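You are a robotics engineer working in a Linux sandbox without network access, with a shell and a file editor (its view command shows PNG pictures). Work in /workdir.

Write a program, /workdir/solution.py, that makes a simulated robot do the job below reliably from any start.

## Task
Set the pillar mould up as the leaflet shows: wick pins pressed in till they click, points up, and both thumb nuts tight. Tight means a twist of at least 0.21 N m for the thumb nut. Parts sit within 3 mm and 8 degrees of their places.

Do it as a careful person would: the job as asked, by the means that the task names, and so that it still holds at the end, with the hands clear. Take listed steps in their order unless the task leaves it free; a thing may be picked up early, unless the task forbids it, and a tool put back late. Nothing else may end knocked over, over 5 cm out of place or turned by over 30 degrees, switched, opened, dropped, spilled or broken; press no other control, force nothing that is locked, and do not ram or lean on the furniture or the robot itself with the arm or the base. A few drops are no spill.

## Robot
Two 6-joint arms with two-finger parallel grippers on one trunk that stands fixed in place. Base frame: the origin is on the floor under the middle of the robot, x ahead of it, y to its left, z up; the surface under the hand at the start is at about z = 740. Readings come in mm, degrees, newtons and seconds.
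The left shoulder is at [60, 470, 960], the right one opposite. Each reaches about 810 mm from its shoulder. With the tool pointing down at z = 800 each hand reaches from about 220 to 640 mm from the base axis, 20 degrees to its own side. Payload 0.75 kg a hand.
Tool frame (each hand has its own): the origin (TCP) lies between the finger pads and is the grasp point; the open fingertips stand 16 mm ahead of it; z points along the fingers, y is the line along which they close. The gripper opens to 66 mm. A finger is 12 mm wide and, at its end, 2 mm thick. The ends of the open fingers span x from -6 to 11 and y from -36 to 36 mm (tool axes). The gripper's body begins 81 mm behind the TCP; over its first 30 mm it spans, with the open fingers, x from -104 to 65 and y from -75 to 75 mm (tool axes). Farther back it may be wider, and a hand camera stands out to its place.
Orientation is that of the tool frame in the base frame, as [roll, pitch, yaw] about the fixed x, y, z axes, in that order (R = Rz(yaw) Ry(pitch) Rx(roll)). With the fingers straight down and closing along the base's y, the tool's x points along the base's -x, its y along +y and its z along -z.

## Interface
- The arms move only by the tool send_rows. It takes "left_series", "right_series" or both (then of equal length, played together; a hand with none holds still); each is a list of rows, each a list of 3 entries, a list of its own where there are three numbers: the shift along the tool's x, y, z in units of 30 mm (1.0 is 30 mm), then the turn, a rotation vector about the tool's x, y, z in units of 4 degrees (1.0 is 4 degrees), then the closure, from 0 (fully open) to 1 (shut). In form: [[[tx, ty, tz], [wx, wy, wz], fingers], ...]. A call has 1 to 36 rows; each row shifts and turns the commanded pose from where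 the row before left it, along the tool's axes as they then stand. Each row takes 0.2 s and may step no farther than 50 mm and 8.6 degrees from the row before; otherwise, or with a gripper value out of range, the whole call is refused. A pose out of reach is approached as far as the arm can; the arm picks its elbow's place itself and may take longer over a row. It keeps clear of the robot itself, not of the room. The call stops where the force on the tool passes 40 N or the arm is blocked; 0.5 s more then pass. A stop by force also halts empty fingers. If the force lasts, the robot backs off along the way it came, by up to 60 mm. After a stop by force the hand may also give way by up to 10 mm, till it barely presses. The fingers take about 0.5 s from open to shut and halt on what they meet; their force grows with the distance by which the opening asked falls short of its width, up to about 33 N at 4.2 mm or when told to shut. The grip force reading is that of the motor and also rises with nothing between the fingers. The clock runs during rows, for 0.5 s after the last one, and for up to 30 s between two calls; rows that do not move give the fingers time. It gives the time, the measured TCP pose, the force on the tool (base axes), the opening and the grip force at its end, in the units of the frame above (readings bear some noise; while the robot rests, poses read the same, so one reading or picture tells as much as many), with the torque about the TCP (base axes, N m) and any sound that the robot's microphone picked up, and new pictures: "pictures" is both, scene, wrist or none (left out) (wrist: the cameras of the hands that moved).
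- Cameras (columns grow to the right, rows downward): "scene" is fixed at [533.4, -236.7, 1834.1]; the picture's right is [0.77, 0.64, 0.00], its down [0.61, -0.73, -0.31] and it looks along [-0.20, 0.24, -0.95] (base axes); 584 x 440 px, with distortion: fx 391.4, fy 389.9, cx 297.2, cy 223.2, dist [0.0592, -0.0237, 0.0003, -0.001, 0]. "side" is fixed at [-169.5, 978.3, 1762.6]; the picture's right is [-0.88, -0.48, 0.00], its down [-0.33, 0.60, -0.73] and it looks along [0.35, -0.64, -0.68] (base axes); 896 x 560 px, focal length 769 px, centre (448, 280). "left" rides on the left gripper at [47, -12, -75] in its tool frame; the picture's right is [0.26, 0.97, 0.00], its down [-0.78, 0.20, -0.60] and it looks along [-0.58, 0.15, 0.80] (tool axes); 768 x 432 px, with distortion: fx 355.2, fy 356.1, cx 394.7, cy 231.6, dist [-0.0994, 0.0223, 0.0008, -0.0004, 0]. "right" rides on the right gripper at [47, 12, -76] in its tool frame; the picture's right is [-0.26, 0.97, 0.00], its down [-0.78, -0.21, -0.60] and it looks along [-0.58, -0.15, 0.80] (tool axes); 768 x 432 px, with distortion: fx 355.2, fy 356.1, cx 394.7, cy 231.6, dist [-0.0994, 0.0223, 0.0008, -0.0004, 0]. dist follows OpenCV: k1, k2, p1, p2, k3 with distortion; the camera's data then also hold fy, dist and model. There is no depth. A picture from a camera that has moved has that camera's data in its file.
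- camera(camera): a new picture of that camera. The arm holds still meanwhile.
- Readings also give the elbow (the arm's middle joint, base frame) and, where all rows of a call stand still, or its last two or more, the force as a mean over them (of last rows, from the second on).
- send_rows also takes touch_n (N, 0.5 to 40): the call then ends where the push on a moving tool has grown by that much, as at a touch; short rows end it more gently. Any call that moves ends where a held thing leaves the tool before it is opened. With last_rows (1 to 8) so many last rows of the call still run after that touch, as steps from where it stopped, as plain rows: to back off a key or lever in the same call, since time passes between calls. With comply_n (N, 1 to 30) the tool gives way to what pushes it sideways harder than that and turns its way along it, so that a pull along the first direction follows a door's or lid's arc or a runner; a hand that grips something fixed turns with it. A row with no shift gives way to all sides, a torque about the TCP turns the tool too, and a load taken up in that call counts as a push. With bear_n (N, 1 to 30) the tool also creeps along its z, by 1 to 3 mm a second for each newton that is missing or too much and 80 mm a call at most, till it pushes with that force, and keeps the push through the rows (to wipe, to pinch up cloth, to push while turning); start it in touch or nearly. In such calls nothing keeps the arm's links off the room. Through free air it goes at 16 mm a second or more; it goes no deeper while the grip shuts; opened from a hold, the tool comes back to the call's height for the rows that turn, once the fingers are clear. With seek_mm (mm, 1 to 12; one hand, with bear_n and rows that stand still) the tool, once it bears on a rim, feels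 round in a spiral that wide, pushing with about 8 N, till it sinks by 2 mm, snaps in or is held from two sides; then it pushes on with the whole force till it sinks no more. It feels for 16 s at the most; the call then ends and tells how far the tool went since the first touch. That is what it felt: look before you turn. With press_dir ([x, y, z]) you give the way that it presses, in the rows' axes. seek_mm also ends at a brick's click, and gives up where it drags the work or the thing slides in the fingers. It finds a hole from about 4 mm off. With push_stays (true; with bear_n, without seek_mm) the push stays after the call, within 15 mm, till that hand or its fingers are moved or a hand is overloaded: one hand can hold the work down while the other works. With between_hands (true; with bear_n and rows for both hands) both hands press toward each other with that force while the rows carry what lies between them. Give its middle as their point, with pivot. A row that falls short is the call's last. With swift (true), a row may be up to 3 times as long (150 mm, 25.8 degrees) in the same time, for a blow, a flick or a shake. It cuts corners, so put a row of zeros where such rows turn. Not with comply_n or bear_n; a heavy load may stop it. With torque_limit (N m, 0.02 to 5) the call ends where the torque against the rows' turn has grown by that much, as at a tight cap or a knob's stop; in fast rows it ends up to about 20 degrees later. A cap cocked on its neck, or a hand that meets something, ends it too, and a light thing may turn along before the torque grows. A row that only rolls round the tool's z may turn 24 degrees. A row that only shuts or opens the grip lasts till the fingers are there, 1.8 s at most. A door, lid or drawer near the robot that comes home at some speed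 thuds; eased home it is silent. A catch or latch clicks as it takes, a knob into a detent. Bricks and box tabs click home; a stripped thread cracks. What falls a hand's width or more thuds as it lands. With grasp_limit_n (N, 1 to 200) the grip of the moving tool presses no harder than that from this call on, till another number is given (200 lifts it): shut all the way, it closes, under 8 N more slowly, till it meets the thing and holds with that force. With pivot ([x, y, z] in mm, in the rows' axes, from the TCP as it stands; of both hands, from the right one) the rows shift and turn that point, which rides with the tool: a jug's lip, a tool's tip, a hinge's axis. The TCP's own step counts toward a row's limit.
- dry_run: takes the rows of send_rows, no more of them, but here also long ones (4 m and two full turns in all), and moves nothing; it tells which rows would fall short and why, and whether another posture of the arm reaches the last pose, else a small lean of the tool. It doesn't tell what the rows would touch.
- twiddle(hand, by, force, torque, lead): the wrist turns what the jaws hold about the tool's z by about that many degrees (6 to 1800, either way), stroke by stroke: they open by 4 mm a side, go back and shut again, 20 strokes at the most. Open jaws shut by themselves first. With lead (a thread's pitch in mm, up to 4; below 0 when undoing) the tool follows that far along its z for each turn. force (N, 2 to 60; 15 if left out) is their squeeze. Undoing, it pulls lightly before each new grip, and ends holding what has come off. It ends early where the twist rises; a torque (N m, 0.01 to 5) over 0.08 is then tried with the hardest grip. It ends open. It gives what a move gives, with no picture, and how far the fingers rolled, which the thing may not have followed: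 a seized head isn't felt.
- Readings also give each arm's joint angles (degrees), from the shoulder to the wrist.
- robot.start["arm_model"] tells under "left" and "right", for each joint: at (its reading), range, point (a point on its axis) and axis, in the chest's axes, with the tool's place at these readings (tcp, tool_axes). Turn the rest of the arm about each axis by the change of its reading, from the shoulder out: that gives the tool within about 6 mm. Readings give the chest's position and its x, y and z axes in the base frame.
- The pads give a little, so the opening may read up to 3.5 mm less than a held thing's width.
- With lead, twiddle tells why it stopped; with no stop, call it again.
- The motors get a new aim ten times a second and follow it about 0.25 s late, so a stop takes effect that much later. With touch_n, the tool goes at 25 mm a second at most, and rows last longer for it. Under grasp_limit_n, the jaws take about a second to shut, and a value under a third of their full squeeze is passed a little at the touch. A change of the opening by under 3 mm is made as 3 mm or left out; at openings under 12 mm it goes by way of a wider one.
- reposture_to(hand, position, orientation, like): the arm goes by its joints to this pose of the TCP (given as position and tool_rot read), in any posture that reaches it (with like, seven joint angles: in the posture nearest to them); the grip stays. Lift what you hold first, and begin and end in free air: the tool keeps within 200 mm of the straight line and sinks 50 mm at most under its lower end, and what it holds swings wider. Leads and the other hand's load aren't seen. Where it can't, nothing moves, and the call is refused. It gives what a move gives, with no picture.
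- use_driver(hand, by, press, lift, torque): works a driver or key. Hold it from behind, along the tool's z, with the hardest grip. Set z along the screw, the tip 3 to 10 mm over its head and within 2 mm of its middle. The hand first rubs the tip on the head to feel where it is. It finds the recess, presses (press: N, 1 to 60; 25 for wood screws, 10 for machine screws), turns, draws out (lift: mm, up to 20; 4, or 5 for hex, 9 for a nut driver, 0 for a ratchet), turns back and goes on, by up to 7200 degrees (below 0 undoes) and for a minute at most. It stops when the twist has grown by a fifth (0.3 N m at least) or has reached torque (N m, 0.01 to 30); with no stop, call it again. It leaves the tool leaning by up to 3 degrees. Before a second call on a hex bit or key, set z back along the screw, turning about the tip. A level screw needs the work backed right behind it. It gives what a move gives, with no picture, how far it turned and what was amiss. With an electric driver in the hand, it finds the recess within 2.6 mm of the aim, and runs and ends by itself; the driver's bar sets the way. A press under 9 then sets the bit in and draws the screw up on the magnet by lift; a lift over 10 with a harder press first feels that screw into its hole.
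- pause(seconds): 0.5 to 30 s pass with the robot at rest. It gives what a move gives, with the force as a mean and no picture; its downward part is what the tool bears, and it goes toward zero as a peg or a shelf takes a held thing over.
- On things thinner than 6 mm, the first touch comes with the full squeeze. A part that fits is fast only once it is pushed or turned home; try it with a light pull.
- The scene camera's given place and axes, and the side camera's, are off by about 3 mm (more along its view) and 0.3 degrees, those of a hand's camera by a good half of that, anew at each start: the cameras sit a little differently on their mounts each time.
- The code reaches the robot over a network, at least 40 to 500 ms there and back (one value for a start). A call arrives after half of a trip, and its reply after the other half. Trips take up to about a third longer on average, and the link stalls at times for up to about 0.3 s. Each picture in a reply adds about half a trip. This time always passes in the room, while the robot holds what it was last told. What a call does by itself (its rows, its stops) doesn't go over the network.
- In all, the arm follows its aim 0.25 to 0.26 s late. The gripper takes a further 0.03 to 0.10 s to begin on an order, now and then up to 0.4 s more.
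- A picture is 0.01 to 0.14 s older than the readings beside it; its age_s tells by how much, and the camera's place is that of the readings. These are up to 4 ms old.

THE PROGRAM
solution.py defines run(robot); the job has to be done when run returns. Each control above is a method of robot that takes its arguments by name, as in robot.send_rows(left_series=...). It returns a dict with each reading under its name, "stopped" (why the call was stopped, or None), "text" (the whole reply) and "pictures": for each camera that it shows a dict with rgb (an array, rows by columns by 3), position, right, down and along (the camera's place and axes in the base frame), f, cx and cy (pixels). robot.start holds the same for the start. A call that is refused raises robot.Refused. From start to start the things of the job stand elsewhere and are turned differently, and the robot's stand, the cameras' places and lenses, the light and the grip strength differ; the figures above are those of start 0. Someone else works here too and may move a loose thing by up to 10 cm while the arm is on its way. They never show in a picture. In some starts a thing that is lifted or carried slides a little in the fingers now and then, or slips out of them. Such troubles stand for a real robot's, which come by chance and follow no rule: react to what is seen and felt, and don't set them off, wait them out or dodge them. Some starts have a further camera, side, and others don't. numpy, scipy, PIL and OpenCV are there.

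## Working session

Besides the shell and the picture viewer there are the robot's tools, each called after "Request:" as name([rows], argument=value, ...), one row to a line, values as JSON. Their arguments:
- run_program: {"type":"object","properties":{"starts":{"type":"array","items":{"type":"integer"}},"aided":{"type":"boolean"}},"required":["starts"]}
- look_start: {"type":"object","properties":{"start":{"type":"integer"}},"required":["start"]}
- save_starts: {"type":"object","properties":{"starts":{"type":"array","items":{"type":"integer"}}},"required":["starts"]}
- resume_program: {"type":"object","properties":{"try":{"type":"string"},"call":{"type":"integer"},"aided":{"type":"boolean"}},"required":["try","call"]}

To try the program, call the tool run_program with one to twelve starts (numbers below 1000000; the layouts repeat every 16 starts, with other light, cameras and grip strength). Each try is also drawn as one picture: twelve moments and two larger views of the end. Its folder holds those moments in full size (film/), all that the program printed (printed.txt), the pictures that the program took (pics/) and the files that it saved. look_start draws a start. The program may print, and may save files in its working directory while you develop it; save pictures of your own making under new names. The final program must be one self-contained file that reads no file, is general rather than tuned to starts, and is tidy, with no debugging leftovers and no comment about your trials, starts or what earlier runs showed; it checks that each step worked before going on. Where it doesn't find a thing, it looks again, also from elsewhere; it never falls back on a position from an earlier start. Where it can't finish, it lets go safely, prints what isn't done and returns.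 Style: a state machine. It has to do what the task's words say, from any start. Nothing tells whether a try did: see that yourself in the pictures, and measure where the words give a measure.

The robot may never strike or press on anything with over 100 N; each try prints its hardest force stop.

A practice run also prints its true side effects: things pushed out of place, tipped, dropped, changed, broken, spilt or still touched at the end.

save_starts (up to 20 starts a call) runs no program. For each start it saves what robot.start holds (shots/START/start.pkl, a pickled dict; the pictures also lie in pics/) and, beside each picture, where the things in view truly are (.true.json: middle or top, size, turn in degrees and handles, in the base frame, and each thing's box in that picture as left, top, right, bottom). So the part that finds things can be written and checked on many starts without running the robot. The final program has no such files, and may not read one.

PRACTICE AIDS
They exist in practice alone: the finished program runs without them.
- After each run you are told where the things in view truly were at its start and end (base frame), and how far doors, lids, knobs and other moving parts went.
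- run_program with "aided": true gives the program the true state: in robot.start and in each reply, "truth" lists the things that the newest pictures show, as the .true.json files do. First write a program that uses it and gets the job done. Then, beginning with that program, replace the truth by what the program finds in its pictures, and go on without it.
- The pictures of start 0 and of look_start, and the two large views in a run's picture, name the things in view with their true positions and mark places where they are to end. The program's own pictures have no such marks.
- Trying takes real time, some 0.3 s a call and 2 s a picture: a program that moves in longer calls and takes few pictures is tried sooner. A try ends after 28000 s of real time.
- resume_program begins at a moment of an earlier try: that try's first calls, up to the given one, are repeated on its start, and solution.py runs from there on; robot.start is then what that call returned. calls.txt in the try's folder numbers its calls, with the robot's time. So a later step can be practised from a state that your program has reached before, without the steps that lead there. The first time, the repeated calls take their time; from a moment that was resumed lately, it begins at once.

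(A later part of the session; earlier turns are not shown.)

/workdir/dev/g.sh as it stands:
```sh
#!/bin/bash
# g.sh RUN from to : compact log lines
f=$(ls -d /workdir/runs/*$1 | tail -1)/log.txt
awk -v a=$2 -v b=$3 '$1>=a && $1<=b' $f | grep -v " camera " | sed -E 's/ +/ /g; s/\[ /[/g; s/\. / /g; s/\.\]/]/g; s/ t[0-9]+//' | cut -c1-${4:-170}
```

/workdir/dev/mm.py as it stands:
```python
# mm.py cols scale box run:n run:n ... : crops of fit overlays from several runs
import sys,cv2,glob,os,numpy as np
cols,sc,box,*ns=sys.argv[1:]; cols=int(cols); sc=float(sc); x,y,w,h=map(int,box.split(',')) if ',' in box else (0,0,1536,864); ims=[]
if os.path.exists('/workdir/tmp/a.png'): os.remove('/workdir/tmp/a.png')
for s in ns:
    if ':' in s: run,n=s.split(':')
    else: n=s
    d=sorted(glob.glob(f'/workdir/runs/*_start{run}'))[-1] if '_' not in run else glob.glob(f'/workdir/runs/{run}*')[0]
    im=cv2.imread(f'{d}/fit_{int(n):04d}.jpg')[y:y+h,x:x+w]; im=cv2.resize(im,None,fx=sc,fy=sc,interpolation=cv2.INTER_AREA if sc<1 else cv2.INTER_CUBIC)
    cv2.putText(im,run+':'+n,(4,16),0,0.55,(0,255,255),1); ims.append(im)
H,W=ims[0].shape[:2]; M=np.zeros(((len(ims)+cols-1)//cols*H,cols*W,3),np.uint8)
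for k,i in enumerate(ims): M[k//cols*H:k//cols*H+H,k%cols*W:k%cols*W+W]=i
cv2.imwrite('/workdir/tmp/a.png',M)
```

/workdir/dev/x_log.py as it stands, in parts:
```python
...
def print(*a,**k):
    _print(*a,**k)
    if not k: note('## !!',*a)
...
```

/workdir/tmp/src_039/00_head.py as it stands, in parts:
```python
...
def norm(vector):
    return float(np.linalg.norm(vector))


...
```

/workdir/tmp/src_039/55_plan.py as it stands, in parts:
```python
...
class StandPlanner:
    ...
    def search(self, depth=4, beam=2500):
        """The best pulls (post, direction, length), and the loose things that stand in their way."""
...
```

```bash
cd /workdir; python3 - <<'E'
import re,glob,numpy as np
for f in sorted(glob.glob('runs/0[23]*/log.txt')):
    if f[5:8] not in ('029','030','031','034','039','035','037'): continue
    out=[]; first=False
    for l in open(f):
        if '## choose PICK' in l: first=True
        if 'touch_down<pick' in l or '## probe' in l: first=False
        m=re.search(r'hold (.*?) ([\d.]+) \d+ slid \[(.*?)\] \[(.*?)\]',l)
        if m and first:
            s=np.array(m.group(3).split(),float); r=np.array(m.group(4).split(),float)
            if np.linalg.norm(s)>3 or np.linalg.norm(r)>5: out.append('%s:%s %s r%.0f'%(l.split()[0],m.group(1).split()[-1],s.round().astype(int)[[0,2]],r[1]))
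    if out: print(f[5:-8],*out)
E
cat tmp/m4.txt | cut -c1-200 | grep -v "^   !!" | awk '{ok=($NF=="OK"); c[ok]++; if(!ok) print} END{print c[0],c[1]}'
```

```text
029_start17 415:bar [-5  3] r0
029_start28 88:tube [ 1 -4] r-1
029_start29 338:tube [-1  6] r1
030_start32 626:bar [10 -6] r-0
030_start36 260:tube [0 5] r0 285:tube [ 2 -4] r-1
030_start44 268:tube [ 1 -4] r-0 326:tube [0 7] r1 530:nut [ 0 11] r-0
030_start46 242:tube [2 4] r-1 271:tube [-2  4] r-0 510:nut [0 4] r1
031_start48 243:tube [0 7] r1
031_start49 315:tube [ 1 14] r-1 425:tube [0 4] r0
031_start50 219:tube [0 5] r0
031_start59 263:tube [-1  6] r0
031_start61 289:tube [-2 -3] r-0
031_start62 245:tube [-2  4] r-2
034_start67 346:bar [0 4] r0
034_start68 226:tube [ 0 17] r1 288:tube [ 2 -4] r-0 320:tube [-1  5] r-0
034_start69 76:tube [1 5] r-1
034_start71 191:pin [-4  6] r-0 194:pin [ 5 -7] r0
034_start73 73:pin [4 2] r6 77:pin [-3 -1] r-4
034_start78 234:pin [4 0] r6 236:pin [-4  0] r-6
035_start107 100:pin [ 2 -4] r-0
035_start111 89:pin [-4 -2] r-5
035_start98 187:tube [0 4] r0
035_start99 172:pin [-3  6] r-0 175:pin [ 3 -6] r0 207:tube [0 4] r0
037_start114 250:tube [-1  6] r-0
037_start126 233:tube [ 0 11] r1
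037_start127 200:tube [0 4] r0 202:tube [0 5] r1
039_start140 409:tube [0 6] r0 582:nut [0 4] r-1 616:nut [1 3] r-0
039_start141 268:tube [1 4] r1
039_start143 251:tube [ 4 10] r-1 329:tube [0 4] r0
039_start145 244:tube [1 6] r-0
039_start148 247:tube [0 5] r-0 276:tube [-4  8] r0
039_start152 221:tube [0 6] r0
../runs/035_start101/hunt_0196.pkl not found
../runs/035_start101/hunt_0211.pkl not found
../runs/035_start101/hunt_0227.pkl not found
../runs/035_start101/hunt_0243.pkl not found
../runs/035_start101/hunt_0259.pkl not found
../runs/035_start101/hunt_0275.pkl not found
../runs/035_start101/hunt_0301.pkl not found
../runs/035_start101/hunt_0316.pkl not found
../runs/035_start101/hunt_0332.pkl not found
../runs/035_start101/hunt_0348.pkl not found
035_start101/hunt_0364.pkl wick pin [387.  42. 756.] 113 82s Lpin0 Lpin0 NW NW P122/30/30 Lpin125>372,432 Lpin50>360,385 Lpin50>548,217 Lpin0 Lrou0 Lhex0 Lsqu40>600,440 Lsqu0 P-122/0/90 P-122/-15/60 R
../runs/035_start101/hunt_0406.pkl not found
../runs/035_start101/hunt_0420.pkl not found
../runs/035_start101/hunt_0436.pkl not found
../runs/035_start101/hunt_0452.pkl not found
035_start101/hunt_0468.pkl wick pin [425.  92. 760.] 91 62s Lpin65>544,266 Lpin0 Lpin0 NW NW P122/30/30 Lpin125>372,432 Lpin50>360,385 Lpin50>548,216 Lpin0 Lrou0 Lhex0 Lsqu40>600,440 Lsqu0 P-122/0/90 
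../runs/035_start101/hunt_0817.pkl not found
../runs/035_start101/hunt_0831.pkl not found
../runs/035_start101/hunt_0847.pkl not found
../runs/035_start101/hunt_0863.pkl not found
../runs/035_start101/hunt_0879.pkl not found
035_start101/hunt_0894.pkl wick pin [455. 121. 739.] 90 74s Lpin90>480,255 Lpin55>540,317 Lpin0 NW NW P122/30/30 Lpin125>372,432 Lpin50>360,385 Lpin50>549,217 Lpin0 Lrou0 Lhex0 Lsqu40>600,440 Lsqu0 P-
035_start101/hunt_1265.pkl wick pin [384.  76. 771.] 90 11s Lpin35>550,217 
035_start104/hunt_0094.pkl hexagonal tube [365. 336. 763.] 90 80s Lhex55>460,300 P-122/0/195 Lpin0 Lpin0 Lpin0 Lsqu0 Lrou0 Lhex0 P122/-90/165 P122/-15/60 P122/-15/45 Rbar0 Rwas0 Rwas35 Rnut0 Rnut35 T 
../runs/035_start105/hunt_0089.pkl not found
../runs/035_start105/hunt_0105.pkl not found
../runs/035_start105/hunt_0121.pkl not found
../runs/035_start105/hunt_0137.pkl not found
../runs/035_start105/hunt_0153.pkl not found
../runs/035_start105/hunt_0169.pkl not found
../runs/035_start105/hunt_0195.pkl not found
035_start105/hunt_0211.pkl wick pin [620. 219. 738.] 92 27s Lpin0 Lpin0 NW NW NW NW NW 
035_start106/hunt_0137.pkl wick pin [404. 181. 739.] 93 74s Lrou0>560,280 Lpin65>332,272 Lpin65>435,287 Lpin0 Lpin0 Lpin0 Lsqu0 Lrou0 Rhex0>480,-140 P122/45/195 Rhex0 P-122/120/90 Rbar0 Rwas0 Rwas5 Rn
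../runs/035_start106/hunt_0172.pkl not found
../runs/035_start106/hunt_0187.pkl not found
../runs/035_start106/hunt_0203.pkl not found
035_start106/hunt_0219.pkl wick pin [304. 317. 740.] 90 114s Lpin70>332,272 Lpin65>460,327 Lrou0>560,280 Lpin75>332,272 Lpin65>433,285 Lpin0 Lpin0 Lpin0 Lsqu0 Lrou0 Rhex0>480,-140 P122/45/195 Rhex0 P-
035_start106/hunt_0330.pkl wick pin [551. 305. 736.] 90 89s Lpin85>332,272 Lpin60>467,333 Lrou0>360,340 Lpin90>320,255 Lpin60>440,291 Lpin0 Lpin0 Lpin0 Lsqu0 Lrou0 Rhex0>480,-140 P122/45/165 Rhex0 Rba
035_start106/hunt_0369.pkl wick pin [555. 375. 740.] 89 94s Lpin85>332,272 Lpin65>461,327 Lsqu0>360,360 Lpin55>488,369 Lrou0>580,300 Lpin90>320,255 Lpin60>434,285 Lpin0 Lpin0 Lpin0 Lsqu0 Lrou0 Rhex0>4
035_start109/hunt_0130.pkl wick pin [410. 201. 758.] 89 28s Lpin50>462,297 Lpin0 Lpin0 Lpin0 Lrou0 Lhex0 Lsqu10 P-122/45/75 P122/75/60 P-122/-15/30 P-122/15/15 P-122/0/195 Rbar0 Rwas0 Rwas0 Rnut0 Rnut
035_start96/hunt_0091.pkl wick pin [446. 277. 739.] 90 47s Lpin105>400,225 Lpin60>504,283 Lpin0 Lpin0 Lpin0 Lsqu0 Lrou0 Lhex0 P122/-90/240 P-122/-75/180 P-122/-15/150 Rbar0 Rwas0 Rwas25 Rnut0 Rnut25 T
037_start115/hunt_0159.pkl wick pin [510. 315. 773.] 94 83s Lpin85>387,392 Lpin50>332,392 Lpin50>332,392 Lpin50>332,392 Lpin50>332,392 Lpin50>332,392 Lpin50>332,392 Lpin50>332,392 Lpin50>332,392 Lpin5
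037_start115/hunt_0461.pkl wick pin [509. 366. 815.] 164 76s Lpin105>352,452 Lpin50>352,452 Lpin50>352,452 Lpin50>352,452 Lpin50>352,452 Lpin50>352,452 Lpin50>352,452 Lpin50>352,452 Lpin50>352,452 Lpi
037_start115/hunt_0514.pkl wick pin [438. 504. 737.] 91 62s Lpin50>352,452 Lpin50>352,452 Lpin50>352,452 Lpin50>352,452 Lpin50>352,452 Lpin50>352,452 Lpin50>352,452 Lpin50>352,452 Lpin50>352,452 Lpin5
037_start115/hunt_1551.pkl wick pin [339. 467. 738.] 91 71s Lpin65>332,392 Lpin50>332,392 Lpin50>332,392 Lpin50>332,392 Lpin50>332,392 Lpin50>332,392 Lpin50>332,392 Lpin50>332,392 Lpin50>332,392 Lpin5
037_start121/hunt_0516.pkl thumb nut [ 366. -251.  760.] 179 188s Rnut130>524,-326 Rnut55>520,-328 Rnut55>520,-328 Rnut55>520,-328 Rnut55>520,-328 Rnut55>520,-328 Rnut55>520,-328 Rnut55>520,-328 Rnut5
037_start121/hunt_0547.pkl thumb nut [ 358. -323.  760.] 179 193s Rnut130>524,-326 Rnut55>520,-328 Rnut55>520,-328 Rnut55>520,-328 Rnut55>520,-328 Rnut55>520,-328 Rnut55>520,-328 Rnut55>520,-328 Rnut5
037_start122/hunt_0137.pkl wick pin [373. 238. 740.] 88 51s Lrou0>360,360 Lpin70>320,295 Lpin55>435,287 Lpin0 Lpin0 Lpin0 Lsqu0 Lrou0 Rhex0>500,-140 P122/45/165 Rhex0 Rbar5 Rwas0 Rwas35 Rnut0 Rnut35 T
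48 30
```

```bash
cd /workdir; for r in 029_start29 031_start49; do n=$(grep -m1 "slipped out" runs/$r/log.txt | cut -d' ' -f1); bash dev/g.sh $r $((n-2)) $n 200; done; grep -h "left the tool" runs/03[257]*/log.txt | cut -c1-130 | sed -E 's/ +/ /g'; python3 - <<'E'
import re,glob,numpy as np,collections
D=collections.defaultdict(list)
for f in sorted(glob.glob('runs/0[23]*/log.txt')):
    if f[5:8] not in ('030','031','034','039','035','037'): continue
    first=False
    for l in open(f):
        if '## choose PICK' in l: first=True
        if 'touch_down<pick' in l or '## probe' in l: first=False
        m=re.search(r'hold (.*?) ([\d.]+) \d+ slid \[(.*?)\] \[(.*?)\]',l)
        if m and first:
            first=False; D[m.group(1)].append(float(m.group(3).split()[2]))
for k,v in D.items(): print(k,len(v),dict(sorted(collections.Counter(np.round(v).astype(int).tolist()).items())))
E
```

```text
478 grip<pick<pick r [561.8 -266.3 776.9] F [-6 -2 2] T -0.02 w 21.6 33 
479 glide<pick<pick r [560.9 -266.8 796.4] F [5 1 -9] T -0.01 w 21.6 33 
480 travel<travel<hover r [465.1 -112.2 915.2] F [6 6 2] T -0.03 w 0.0 24 heard: thud | stopped in row 10 (right hand): the held thing left the tool; the commanded pose is now the measured one
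480 ## !! fit: the bridge bar slipped out
480 ## !! Not done: bridge bar, washer, washer, thumb nut, thumb nut, tightening, tightening
612 grip<pick<pick r [470.3 -438.5 778.5] F [-2 -0 5] T -0.07 w 29.0 33 
613 glide<pick<pick r [469.1 -438.4 798.5] F [4 1 -10] T 0.03 w 29.0 34 
614 travel<travel<hover r [469.3 -433.8 907.8] F [1 0 1] T -0.01 w 0.0 24 stopped in row 5 (right hand): the held thing left the tool; the commanded pose is now the measured one
614 ## !! fit: the thumb nut slipped out
614 ## !! Not done: thumb nut, tightening, tightening
71 travel<travel<set_down l t135 [420.1 267.8 971.9] F [-6. 3. -4.] T 0.01 w 0.0 25 stopped in row 5 (left hand): the held thing 
304 swing<probe<fit l t659 [454.6 309.4 800.5] F [ 1. -0. -1.] T -0.07 w 0.0 21 stopped in row 3 (left hand): the held thing left 
300 pull<<genexpr><pull l t543 [272.2 21.2 876.2] F [-3. 4. -1.] T 0.1 w 0.0 24 stopped in row 6 (left hand): the held thing lef
wick pin 189 {-4: 1, -2: 15, -1: 86, 0: 74, 1: 13}
square tube 74 {-4: 3, -3: 1, -1: 3, 0: 43, 1: 12, 3: 2, 4: 5, 5: 2, 6: 2, 8: 1}
round tube 78 {-2: 1, -1: 1, 0: 63, 1: 8, 4: 1, 5: 1, 6: 1, 10: 1, 14: 1}
hexagonal tube 75 {-2: 2, -1: 2, 0: 44, 1: 19, 2: 1, 3: 1, 4: 2, 5: 2, 6: 2}
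bridge bar 50 {-6: 1, -1: 3, 0: 41, 1: 1, 2: 1, 3: 2, 4: 1}
washer 86 {-2: 1, -1: 8, 0: 76, 1: 1}
thumb nut 76 {-1: 2, 0: 67, 1: 3, 3: 1, 4: 2, 11: 1}
```

```bash
cd /workdir; bash dev/g.sh 039_start143 560 668 150 | grep -E "##|fit |roll<tighten" | cut -c1-140 | tail -32; python3 - <<'E'
import re,glob,numpy as np,collections
for f in sorted(glob.glob('runs/03[1479]*/log.txt')):
    P=[]
    for l in open(f):
        m=re.search(r'## probe (.*?) tilt (\d+) \[(.*?)\]',l)
        if m: P.append((m.group(1),int(m.group(2)),np.array(m.group(3).split(),float)))
        if '## fit' in l:
            if len(P)>2 : print(f[5:8],f[14:-8],l.split()[0],P[0][0][-3:],P[0][1],' '.join('%.1f,%.1f,%.1f'%tuple(p[2]) for p in P[:6]))
            P=[]
E
```

```text
571 ## fit True
571 ## choose TIGHTEN
577 fit base 0.68 112 d [0.7 -1.7 1.8 -0.3 0.1 -1 ]
577 fit base 0.90 138 d [2.1 -2.7 5.6 -0.3 -0.2 -1.2]
577 fit thumb nut 0.93 113 d [1 0.9 2.4 0 -0 0.3]
590 roll<tighten<tighten l [354.4 26.4 881.3] F [-2 3 5] T 0.03 w 29.0 33 
593 roll<tighten<tighten l [354.1 25.6 882.1] F [4 -8 -0] T -0.06 w 42.9 0 
596 roll<tighten<tighten l [355.2 26.5 880.7] F [5 -7 8] T 0.06 w 28.1 33 
599 roll<tighten<tighten l [355.1 25.9 881.9] F [-0 1 -3] T -0.07 w 43.2 0 
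602 roll<tighten<tighten l [356.1 26.2 880.8] F [2 -4 8] T 0.1 w 28.4 32 
605 roll<tighten<tighten l [356.1 25.3 881.1] F [3 -4 -2] T -0.05 w 43.2 0 
608 roll<tighten<tighten l [356.9 26.2 879.7] F [-2 6 5] T 0.08 w 29.0 32 
611 roll<tighten<tighten l [356.9 25.5 881 ] F [-2 3 -3] T -0.06 w 42.9 0 
614 roll<tighten<tighten l [357.3 26.4 879.4] F [8 -13 11] T 0.08 w 28.4 32 
617 roll<tighten<tighten l [357.8 26 881 ] F [-5 6 -3] T 0.0 w 43.2 0 
620 roll<tighten<tighten l [358.1 26.5 879.5] F [5 -6 9] T 0.09 w 28.1 32 
623 roll<tighten<tighten l [358.5 25.5 881 ] F [5 -7 -1] T -0.04 w 43.2 0 
626 roll<tighten<tighten l [360.3 26.5 879.5] F [6 -8 9] T 0.06 w 28.4 33 
629 roll<tighten<tighten l [360.4 25.6 879.4] F [8 -12 0] T 0.0 w 43.5 0 
632 roll<tighten<tighten l [361.4 28.9 877.8] F [2 -0 0] T -0.16 w 28.4 32 stopped in row 26 (left hand): the torque grew by the amount aske
638 ## wring 0.34
640 roll<tighten<tighten l [360.9 28.6 877.5] F [7 -12 3] T -0.02 w 42.9 0 
651 ## wring 0.44
653 ## tighten left
653 ## choose TIGHTEN
660 fit base 0.08 24 d [-0.4 0.2 0.7 0 -0 0.4]
660 fit base 0.22 61 d [-1.6 1.6 0.4 -0 0.2 -0 ]
660 fit base 0.10 30 d [-0.2 -0.5 -0.5 -0 0 1.9]
660 ## !! tighten: the base is not where it was
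666 fit base 0.68 218 d [-1.1 -0.5 1 0 -0 0.1]
666 fit base 0.68 217 d [0.8 -4.6 4.9 -0 -0 0.1]
666 fit base 0.68 218 d [-1.1 3.5 -2.8 0 -0.1 0.1]
031 48 432 her 15 -1.0,-0.2,-1.6 0.6,1.0,-3.6 -1.2,0.7,-5.4
031 48 532 nut 15 -0.4,0.1,-0.0 0.5,0.6,-2.8 -0.1,-0.1,-4.5
031 50 130 pin 2 1.3,1.4,-0.6 -1.2,0.4,-1.1 -0.5,0.7,-3.1
031 50 465 her 25 0.2,0.2,-3.6 -3.5,0.4,0.8 1.0,-1.1,-4.0
031 52 612 nut 35 -1.2,0.7,-2.3 -3.4,0.9,-0.8 -2.0,-1.1,-1.4 -2.3,0.1,-0.4 -1.0,0.6,-7.0
031 59 458 her 5 1.3,-0.2,-2.5 -1.6,0.0,0.8 0.5,-0.6,-5.2
031 60 613 nut 0 0.4,-0.1,-1.7 -1.6,-0.0,-0.3 0.8,0.1,-5.8
031 63 135 pin 4 0.3,0.6,1.2 0.5,-0.1,1.3 2.2,1.2,-3.1
034 67 456 her 30 -1.0,0.5,0.1 -0.8,0.1,0.2 0.9,-0.8,-5.4
034 68 491 her 0 -1.3,0.1,-3.9 3.3,-0.2,-0.7 0.6,-0.2,-6.1
034 69 511 bar 9 1.3,-0.3,-2.4 0.5,0.1,-3.4 0.1,-0.9,-4.7
034 70 574 nut 1 0.0,0.6,-3.5 -1.9,0.0,1.6 0.5,0.5,-5.5
034 74 423 bar 0 0.1,0.4,-2.8 0.2,-0.6,-10.0 0.2,0.1,-2.3 -0.5,0.1,-6.0
034 78 331 pin 1 0.8,-0.1,-1.1 -2.4,0.2,-1.0 -1.2,-2.1,-0.4 2.0,2.2,-7.2
034 78 711 nut 0 1.0,-0.4,-0.0 0.9,-0.2,-3.7 0.3,-0.2,-6.0
037 112 199 pin 1 -1.1,0.3,-1.9 1.0,1.4,-2.9 0.9,-1.6,-2.9 -3.0,0.3,-6.6
037 112 694 nut 21 -1.2,0.1,-0.2 0.4,0.3,-1.8 0.9,-0.3,-4.9
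037 114 211 pin 1 0.3,0.4,-1.8 -2.5,-2.2,0.3 -1.0,-0.7,-2.8
037 115 304 pin 45 0.8,0.8,-1.3 -2.0,-0.1,-2.0 -0.5,-1.0,-2.1 -4.7,0.1,-3.6 -2.2,3.9,-2.2 -4.4,-1.9,-4.3
037 115 392 pin 46 0.4,0.6,-4.2 -2.9,-0.5,-3.9 -3.3,-2.4,-3.3 -3.1,1.6,-3.5 -1.7,-2.5,-3.5 -2.5,0.3,-3.3
037 121 485 her 31 0.6,-0.7,-1.6 -2.8,0.6,0.6 0.6,1.0,-4.6
037 125 631 her 30 0.1,0.2,-3.3 -2.4,0.2,-1.9 -0.6,-0.4,-2.9 -3.6,-0.2,-0.4 0.1,2.1,-0.2 0.7,-0.8,-0.5
037 137 485 her 35 -0.6,0.2,2.4 2.0,-1.4,0.7 1.7,0.3,0.0 3.6,0.1,0.1 0.9,0.1,-4.8
039 144 112 pin 1 -0.5,0.3,-1.8 -0.7,-0.4,-3.4 1.2,-0.4,-4.4
039 144 204 pin 3 2.1,-2.9,-0.1 1.2,0.2,-0.4 0.6,0.6,0.0 1.9,-1.5,-3.4
039 144 480 her 20 0.4,0.5,-3.3 -3.9,1.1,-0.0 -0.5,-0.4,-6.3
039 145 608 nut 1 0.2,0.2,-3.6 -1.9,0.1,1.3 0.8,-0.8,-3.7
039 146 146 pin 3 0.7,0.1,1.3 0.9,1.3,1.3 0.1,0.4,1.5 1.1,1.5,-1.3
039 148 594 her 29 -1.1,0.1,0.2 0.2,-0.3,-3.0 -1.1,2.0,0.5 1.1,0.2,-0.3 0.9,-0.6,-4.2
039 148 723 nut 28 -2.5,0.6,0.6 -1.2,0.1,1.1 0.7,-0.2,-0.7 1.2,0.2,-4.1
039 150 674 nut 1 1.5,0.0,1.0 -0.1,0.6,0.7 -0.1,-0.4,-5.5
039 152 489 bar 1 -1.3,0.4,-2.5 1.6,-0.9,-2.6 0.8,0.7,-4.6
039 160 414 her 20 -0.5,0.5,-1.6 -3.0,0.4,0.7 0.8,0.1,-0.6 0.1,-0.5,-4.9
039 160 506 nut 20 -0.1,0.3,-2.0 -2.6,0.7,0.2 -0.5,0.3,-4.9
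```

```bash
cd /workdir; bash dev/g.sh 039_start143 666 680 150 | grep -E "##|fit " | cut -c1-160; bash dev/g.sh 039_start160 370 414 130 | grep -v nudge; cd dev; python3 mm.py 4 0.32 all 039_start143:577 660 666 $(awk '$1>666 && / fit base/ {print $1; exit}' ../runs/039_start143/log.txt)
```

```text
666 fit base 0.68 218 d [-1.1 -0.5 1 0 -0 0.1]
666 fit base 0.68 217 d [0.8 -4.6 4.9 -0 -0 0.1]
666 fit base 0.68 218 d [-1.1 3.5 -2.8 0 -0.1 0.1]
669 fit base 0.99 258 d [0.4 0.5 1.4 0.1 -0 0.1]
669 ## search [[261.0, -454.0], [868.0, 546.0]] [('leafl', 736, -5, -80), ('base', 365, -91, -89), ('parts', 502, -203, -103), ('pin b', 452, 373, 72)
669 ## choose TIGHTEN
673 fit base 0.96 293 d [0.5 -0.9 0.8 -0.5 -0.2 0 ]
673 fit thumb nut 0.92 111 d [0.7 0.4 1.2 -0 0.1 -0.4]
372 swing<probe<fit r [266.4 115.5 886.4] F [-9 -26 -2] T -0.02 w 20.8 33 
375 swing<probe<fit r [266.2 115.8 882.9] F [3 6 5] T 0.0 w 20.8 32 
376 swing<probe<fit r [266.4 116.2 881 ] F [1 5 6] T 0.0 w 20.8 33 
376 ## probe washer tilt 20 [-0.52 0.49 -1.64]
377 glide<fit<fit r [265.9 116.3 898.3] F [-1 -2 -10] T 0.02 w 20.8 33 
378 travel<travel<hover r [266 116.6 901.4] F [-1 -4 -7] T -0.04 w 20.8 32 
379 fit base 0.98 148 d [-0.6 0.8 -0.6 0.2 -0.4 0 ]
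379 fit base 0.97 33 d [0 -0.2 0 0 0 0 ]
379 hold washer 1.00 80 slid [-0 -0 0.1] [0.1 -0 -0 ]
380 glide<probe<fit r [267.4 119.3 894.4] F [1 6 6] T -0.04 w 20.8 32 
391 swing<probe<fit r [267.9 118.4 887.2] F [-2 -3 3] T -0.02 w 20.8 33 
393 swing<probe<fit r [266.4 117.8 883 ] F [-2 -6 6] T 0.04 w 20.8 32 
394 swing<probe<fit r [266.6 118.5 883 ] F [-9 -24 3] T -0.02 w 20.8 33 
394 ## probe washer tilt 20 [-3.03 0.39 0.69]
395 glide<fit<fit r [266.3 119.4 900.8] F [-2 -5 -8] T -0.02 w 20.8 32 
396 travel<travel<hover r [266.1 115.1 899.6] F [12 29 -0] T 0.05 w 20.8 32 
397 fit base 0.98 152 d [-0.6 0.9 -1.1 0.2 -0.2 0 ]
397 fit base 0.93 26 d [-0.1 -0.2 0 0 -0 0 ]
397 hold washer 0.97 78 slid [-0 -0 0.1] [0.1 -0.1 -0 ]
398 glide<probe<fit r [265.5 114.7 891 ] F [10 30 -0] T -0.04 w 20.8 32 
400 swing<probe<fit r [265.7 114.9 888.2] F [-3 -2 2] T 0.0 w 20.8 33 
401 swing<probe<fit r [265.7 113.8 883.4] F [-3 -7 2] T 0.0 w 20.8 33 
402 swing<probe<fit r [265.8 114.3 881.9] F [3 9 6] T 0.01 w 20.8 33 
402 ## probe washer tilt 20 [0.79 0.11 -0.56]
403 glide<fit<fit r [264.4 114 896.7] F [-1 -2 -8] T -0.04 w 20.8 32 
404 travel<travel<hover r [266.8 114.9 902.3] F [-10 -26 -4] T 0.03 w 20.8 32 
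405 fit base 0.99 151 d [-0.6 0.5 -0.7 0.2 -0.3 -0.1]
405 fit base 0.97 34 d [-0.1 -0.2 0 0 -0 0 ]
405 hold washer 1.00 80 slid [-0 -0 0] [0.1 -0 -0 ]
406 glide<probe<fit r [266.2 116.5 894.6] F [2 5 5] T 0.02 w 20.8 32 
407 swing<probe<fit r [265.7 115.8 889.8] F [3 6 7] T 0.05 w 20.8 32 
408 swing<probe<fit r [265.9 115.6 884 ] F [2 2 5] T 0.01 w 20.8 33 
409 swing<probe<fit r [266 115.3 877.8] F [-1 -3 2] T -0.04 w 20.8 32 
409 ## probe washer tilt 19 [0.12 -0.45 -4.9 ]
410 glide<sink<fit r [266.7 115.9 862.8] F [4 10 11] T -0.02 w 20.8 33 
411 hold washer 1.00 37 slid [0 -0 0] [0 -0.1 -0 ]
411 ## sink True [-0.64 0.58 -19.91]
412 press<let_go<fit r [266.4 116 862.8] F [3 9 -1] T -0.03 w 20.8 33 
413 grip<let_go<fit r [266 115.9 862.3] F [4 9 -1] T -0.02 w 30.8 0 
414 glide<let_go<fit r [265.3 115.8 893.9] F [-1 -3 -9] T -0.04 w 30.8 0 
414 ## fit True
414 ## choose PICK right thumb nut tilt 0 122.0
```

View /workdir/tmp/a.png

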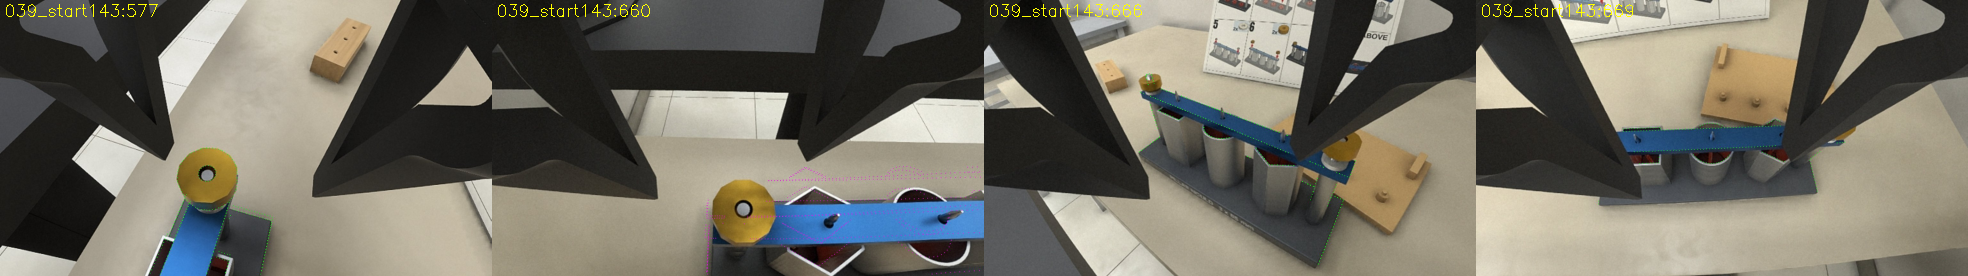

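```bash
cd /workdir && wc -l src/*.py && cat src/80_job.py
```

```text
   171 src/00_head.py
   109 src/10_models.py
   175 src/20_vision.py
    44 src/25_held.py
   232 src/30_arm.py
   241 src/40_room.py
   101 src/45_survey.py
    89 src/47_fallen.py
    30 src/50_calibrate.py
   186 src/55_plan.py
   469 src/60_skills.py
   230 src/80_job.py
  2077 total


# ---------------------------------------------------------------- the job

MOST_TROUBLES, CROWDED = 10, 100.0


class State(enum.Enum):
    SURVEY, CALIBRATE, SEARCH, CHOOSE, PULL, PICK, FIT, SET_DOWN, TIGHTEN, RECOVER, GIVE_UP, FINISH, DONE = range(13)


class Job:
    """The state machine. Each state is a method of the same name that returns the next state."""

    def __init__(self, robot):
        self.robot, self.hands, self.steps = robot, Hands(robot), leaflet_steps()
        self.room, self.base = self.hands.room, self.hands.room.base
        self.site = self.move = self.spot = self.next_pull = None
        self.choices_left, self.troubles, self.dead_ends, self.calibrated = 60, 0, 0, False

    def run(self):
        state = State.SURVEY
        while state is not State.DONE:
            try:
                state = getattr(self, state.name.lower())()
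            except (Trouble, self.robot.Refused) as trouble:
                print("%s: %s" % (state.name.lower(), trouble))
                self.troubles += 1
                after = {State.GIVE_UP: State.FINISH, State.FINISH: State.DONE}
                state = after.get(state, State.RECOVER if self.troubles < MOST_TROUBLES else State.GIVE_UP)

    def overview(self):
        """The arms stand elsewhere after each trouble, so that they do not hide a thing twice."""
        return self.hands.overview((0, 40, 80)[self.troubles % 3])

    def survey(self):
        view, large = self.overview(), (self.room.leaflet, self.base, self.room.board, self.room.block)
        for thing in large:
            thing.put(None)
        for thing in large:
            places = leaflet_candidates(view) if thing.model is LEAFLET else Chart([view], self.room.things).candidates(thing.model, 0.45)
            if not places:
                raise Trouble("the %s was not found" % thing.model.name)
            thing.put(places[0])
        return State.CALIBRATE

    def calibrate(self):
        for arm in self.hands.arms:
            if not self.hands.calibrate(arm, self.base):
                raise Trouble("the %s camera did not find the base" % arm.side)
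        self.calibrated = True
        for holder in (self.room.board, self.room.block):
            self.look_again(holder)
        return State.SEARCH

    def look_again(self, thing):
        if not self.hands.inspect(thing, self.hands.nearest_arms(thing.position)[0], radius=28, turns=range(-15, 16, 3)):
            thing.lose(thing.middle, thing.fallen or thing.model not in PATCHES)

    def search(self):
        if not all(thing.known for thing in self.room.inventory):
            view = self.overview()
            for thing in self.room.inventory:
                if not thing.known:
                    (self.hands.hunt if thing.fallen else self.hands.search)(thing)
            if self.room.bounds is None:
                self.room.bounds = table_bounds(view, self.room.things)
        self.hands.views.clear()
        return State.CHOOSE

    def open_steps(self):
        """The open sites of the steps that are done at one stand of the base."""
        steps = [[site for site in step if not site.done] for step in self.steps]
        return list(filter(None, steps[:2])) or list(filter(None, steps[2:]))

    def choose(self):
        steps = self.open_steps()
        self.choices_left -= 1
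        if not steps or self.choices_left < 0:
            return State.GIVE_UP if steps else State.FINISH
        if self.move and self.move.arm.load:
            return State.FIT if self.site else self.put_aside()
        self.move, planner = None, StandPlanner(self.room, self.hands.arms, steps, self.dead_ends)
        pulls, in_the_way = planner.search()
        track = planner.track(pulls)
        astray = [thing for thing in self.room.things if thing.fallen
                  and (lean_of(thing.place) > TOPPLED or beside_base(track[:1], thing.middle)[0] < 10)]
        crowd = [thing for thing in planner.loose if not thing.fallen and any(norm(thing.middle - other.middle) < CROWDED for other in astray)]
        if self.plan_relay(astray + crowd, track):
            return State.PICK
        if in_the_way:
            return self.relay(in_the_way, track)
        if pulls:
            self.next_pull = pulls[0]
            return State.PULL
        sites = [site for site in steps[0] if planner.ease(track, site)[0]] or steps[0]
        if not sites[0].part:
            self.site = sites[0]
            return State.TIGHTEN
        for tilt, self.site in itertools.product(TILTS, sites):
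            part, goal = self.site.part, self.base.place @ self.site.seat
            for thing, arm in itertools.product(self.room.spare(part), self.hands.arms):
                for self.move in self.hands.takes(arm, thing, [tilt] * (tilt <= part.tilt + 15)):
                    if self.hands.can_land(self.move, goal, part.hover(tilt)):
                        return State.PICK
        return self.relay([thing for site in sites for thing in self.room.spare(site.part) if thing.model is not PIN], track)

    def find_spot(self, thing, moves, track, lean=0):
        """Chooses a move and a spot for setting the thing down with some lean.

        The spot is off the base's track, and handy for the arm that is to fit the thing. A pin stands only in its hole.
        """
        part = thing.model
        if part is PIN and not lean:
            choices, tilts = [self.room.block.place @ raised(thing.home, PIN_DROP)], TILTS
            moves = [move for move in moves if move.held[2, 3] < 55 and move.held[2, 2] < -0.4 or move.held[2, 2] < -0.8]
            fitter = self.hands.nearest_arms(self.room.block.position)[0]
        else:
            site = next(site for step in self.steps for site in step if site.part is part and not site.done)
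            goal = self.room.block.position if part is PIN else thing.middle if lean else spots(track[-1:], [site.seat[:2, 3]])[0, 0]
            fitter = self.hands.nearest_arms(goal)[0]
            choices, tilts = self.free_spots(thing, fitter, track, lean), (45, 50, 55) if lean else (0,)
        for spot, move in itertools.product(choices, moves):
            if self.hands.can_land(move, spot, 35) and any(self.hands.takes(fitter, thing, tilts, spot)):
                self.site, self.move, self.spot = None, move, spot
                return True
        return False

    def free_spots(self, thing, arm, track, lean):
        """Poses on the table that are in an arm's reach, the roomiest and nearest first."""
        part, rest = thing.model, thing.model.rest(lean)
        floor = FloorMap(self.room, [other for other in self.room.things if not other.carrier and other is not thing])
        yaws = np.arange(0, 360, 30) if lean else np.arange(0, part.period, 30 if part is BAR else 15)
        stands = box(np.arange(200, 700, 40 if lean else 20), np.arange(-600, 601, 40 if lean else 20), yaws)
        outline = spots(stands, apply(rest, part.cloud)[::len(part.cloud) // 24, :2])
        space = np.min([floor(outline).min(1)] + [beside_base(stand[None], outline).min(1) for stand in track], axis=0)
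        score = np.minimum(space, 60) - np.linalg.norm(stands[:, :2] - thing.middle[:2], axis=1) / 15
        usable = (space > 18) & within_reach(arm, stands[:, :2], TABLE + 130, spare=15)
        for other in self.room.things:
            if other.fallen and not thing.fallen:
                usable &= np.linalg.norm(stands[:, :2] - other.middle[:2], axis=1) > CROWDED + 20
        return [stand_pose(stand) @ rest for stand in stands[usable][np.argsort(-score[usable])][:300]]

    def plan_relay(self, things, track):
        """Plans to set one of the things down elsewhere: upright if that can be done, or else on its side."""
        for thing in things:
            toppled = lean_of(thing.place) > TOPPLED
            tilts = range(0, 150, 5) if toppled else (0, 10, 20, 30, 40, 50, 60, 65, 70)
            moves = [move for arm in self.hands.nearest_arms(thing.middle) for move in itertools.islice(self.hands.takes(arm, thing, tilts), 4)]
            if self.find_spot(thing, moves, track) or toppled and 90 in thing.model.leans and self.find_spot(thing, moves, track, 90):
                return True
        return False

    def relay(self, things, track):
        if not self.plan_relay(things, track):
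            self.dead_ends += 1
            raise Trouble("no way to go on was found")
        return State.PICK

    def put_aside(self):
        """Plans to set the load down, so that it can be taken afresh."""
        arm, thing = self.move.arm, self.move.thing
        if not any(self.find_spot(thing, [Move(arm, thing, inv(arm.hold))], stand_of(self.base), lean)
                   for lean in (0, 90) if lean in thing.model.leans):
            raise Trouble("there is no room for the %s" % thing.model.name)
        return State.SET_DOWN

    def pull(self):
        post, direction, length = self.next_pull
        if not any(self.hands.pull(self.base, post, direction, length * share) for share in (1, 0.7, 0.4)):
            raise Trouble("the base's post is out of reach")
        return State.CHOOSE

    def pick(self):
        if not self.hands.pick(self.move):
            return State.CHOOSE
        return State.FIT if self.site else State.SET_DOWN

    def fit(self):
        if not self.hands.fit(self.move.arm, self.base, self.site.seat):
            return self.put_aside()
        self.site.done, self.dead_ends, self.troubles = True, 0, 0
        return State.CHOOSE

    def set_down(self):
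        self.hands.set_down(self.move.arm, self.spot)
        return State.CHOOSE

    def tighten(self):
        nut = min((nut for nut in self.room.of(NUT) if nut.carrier is self.base), key=lambda nut: norm(nut.seat[:3, 3] - self.site.seat[:3, 3]))
        arms = [arm for arm in self.hands.nearest_arms(nut.position) if len(self.hands.free_roll(arm, nut)) > 8]
        if not arms:
            self.dead_ends += 1
            raise Trouble("no hand can turn the thumb nut")
        self.hands.tighten(arms[0], nut)
        self.site.done = True
        return State.CHOOSE

    def recover(self):
        """Lifts the hands clear, and looks again for the things that the step was about."""
        self.hands.views.clear()
        if not self.calibrated:
            return State.SURVEY
        for arm in self.hands.arms:
            self.hands.back_off(arm)
        thing = self.move and self.move.thing
        sought = [self.base] if not thing else [self.base, thing.carrier] if self.move.arm.load else [thing.carrier, thing]
        for thing in filter(None, sought):
            if thing.known:
                self.look_again(thing)
        return State.SEARCH

    def give_up(self):
        """Puts a part that is still in a hand back where it was taken from."""
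        for arm in self.hands.arms:
            self.hands.back_off(arm)
            if arm.load:
                self.hands.set_down(arm, arm.load.place)
        return State.FINISH

    def finish(self):
        left = [site.part.name if site.part else "tightening" for step in self.steps for site in step if not site.done]
        print("Not done: " + ", ".join(left) if left else "The mould is set up.")
        for arm in self.hands.arms:
            self.hands.park(arm)
        return State.DONE


def run(robot):
    Job(robot).run()
```

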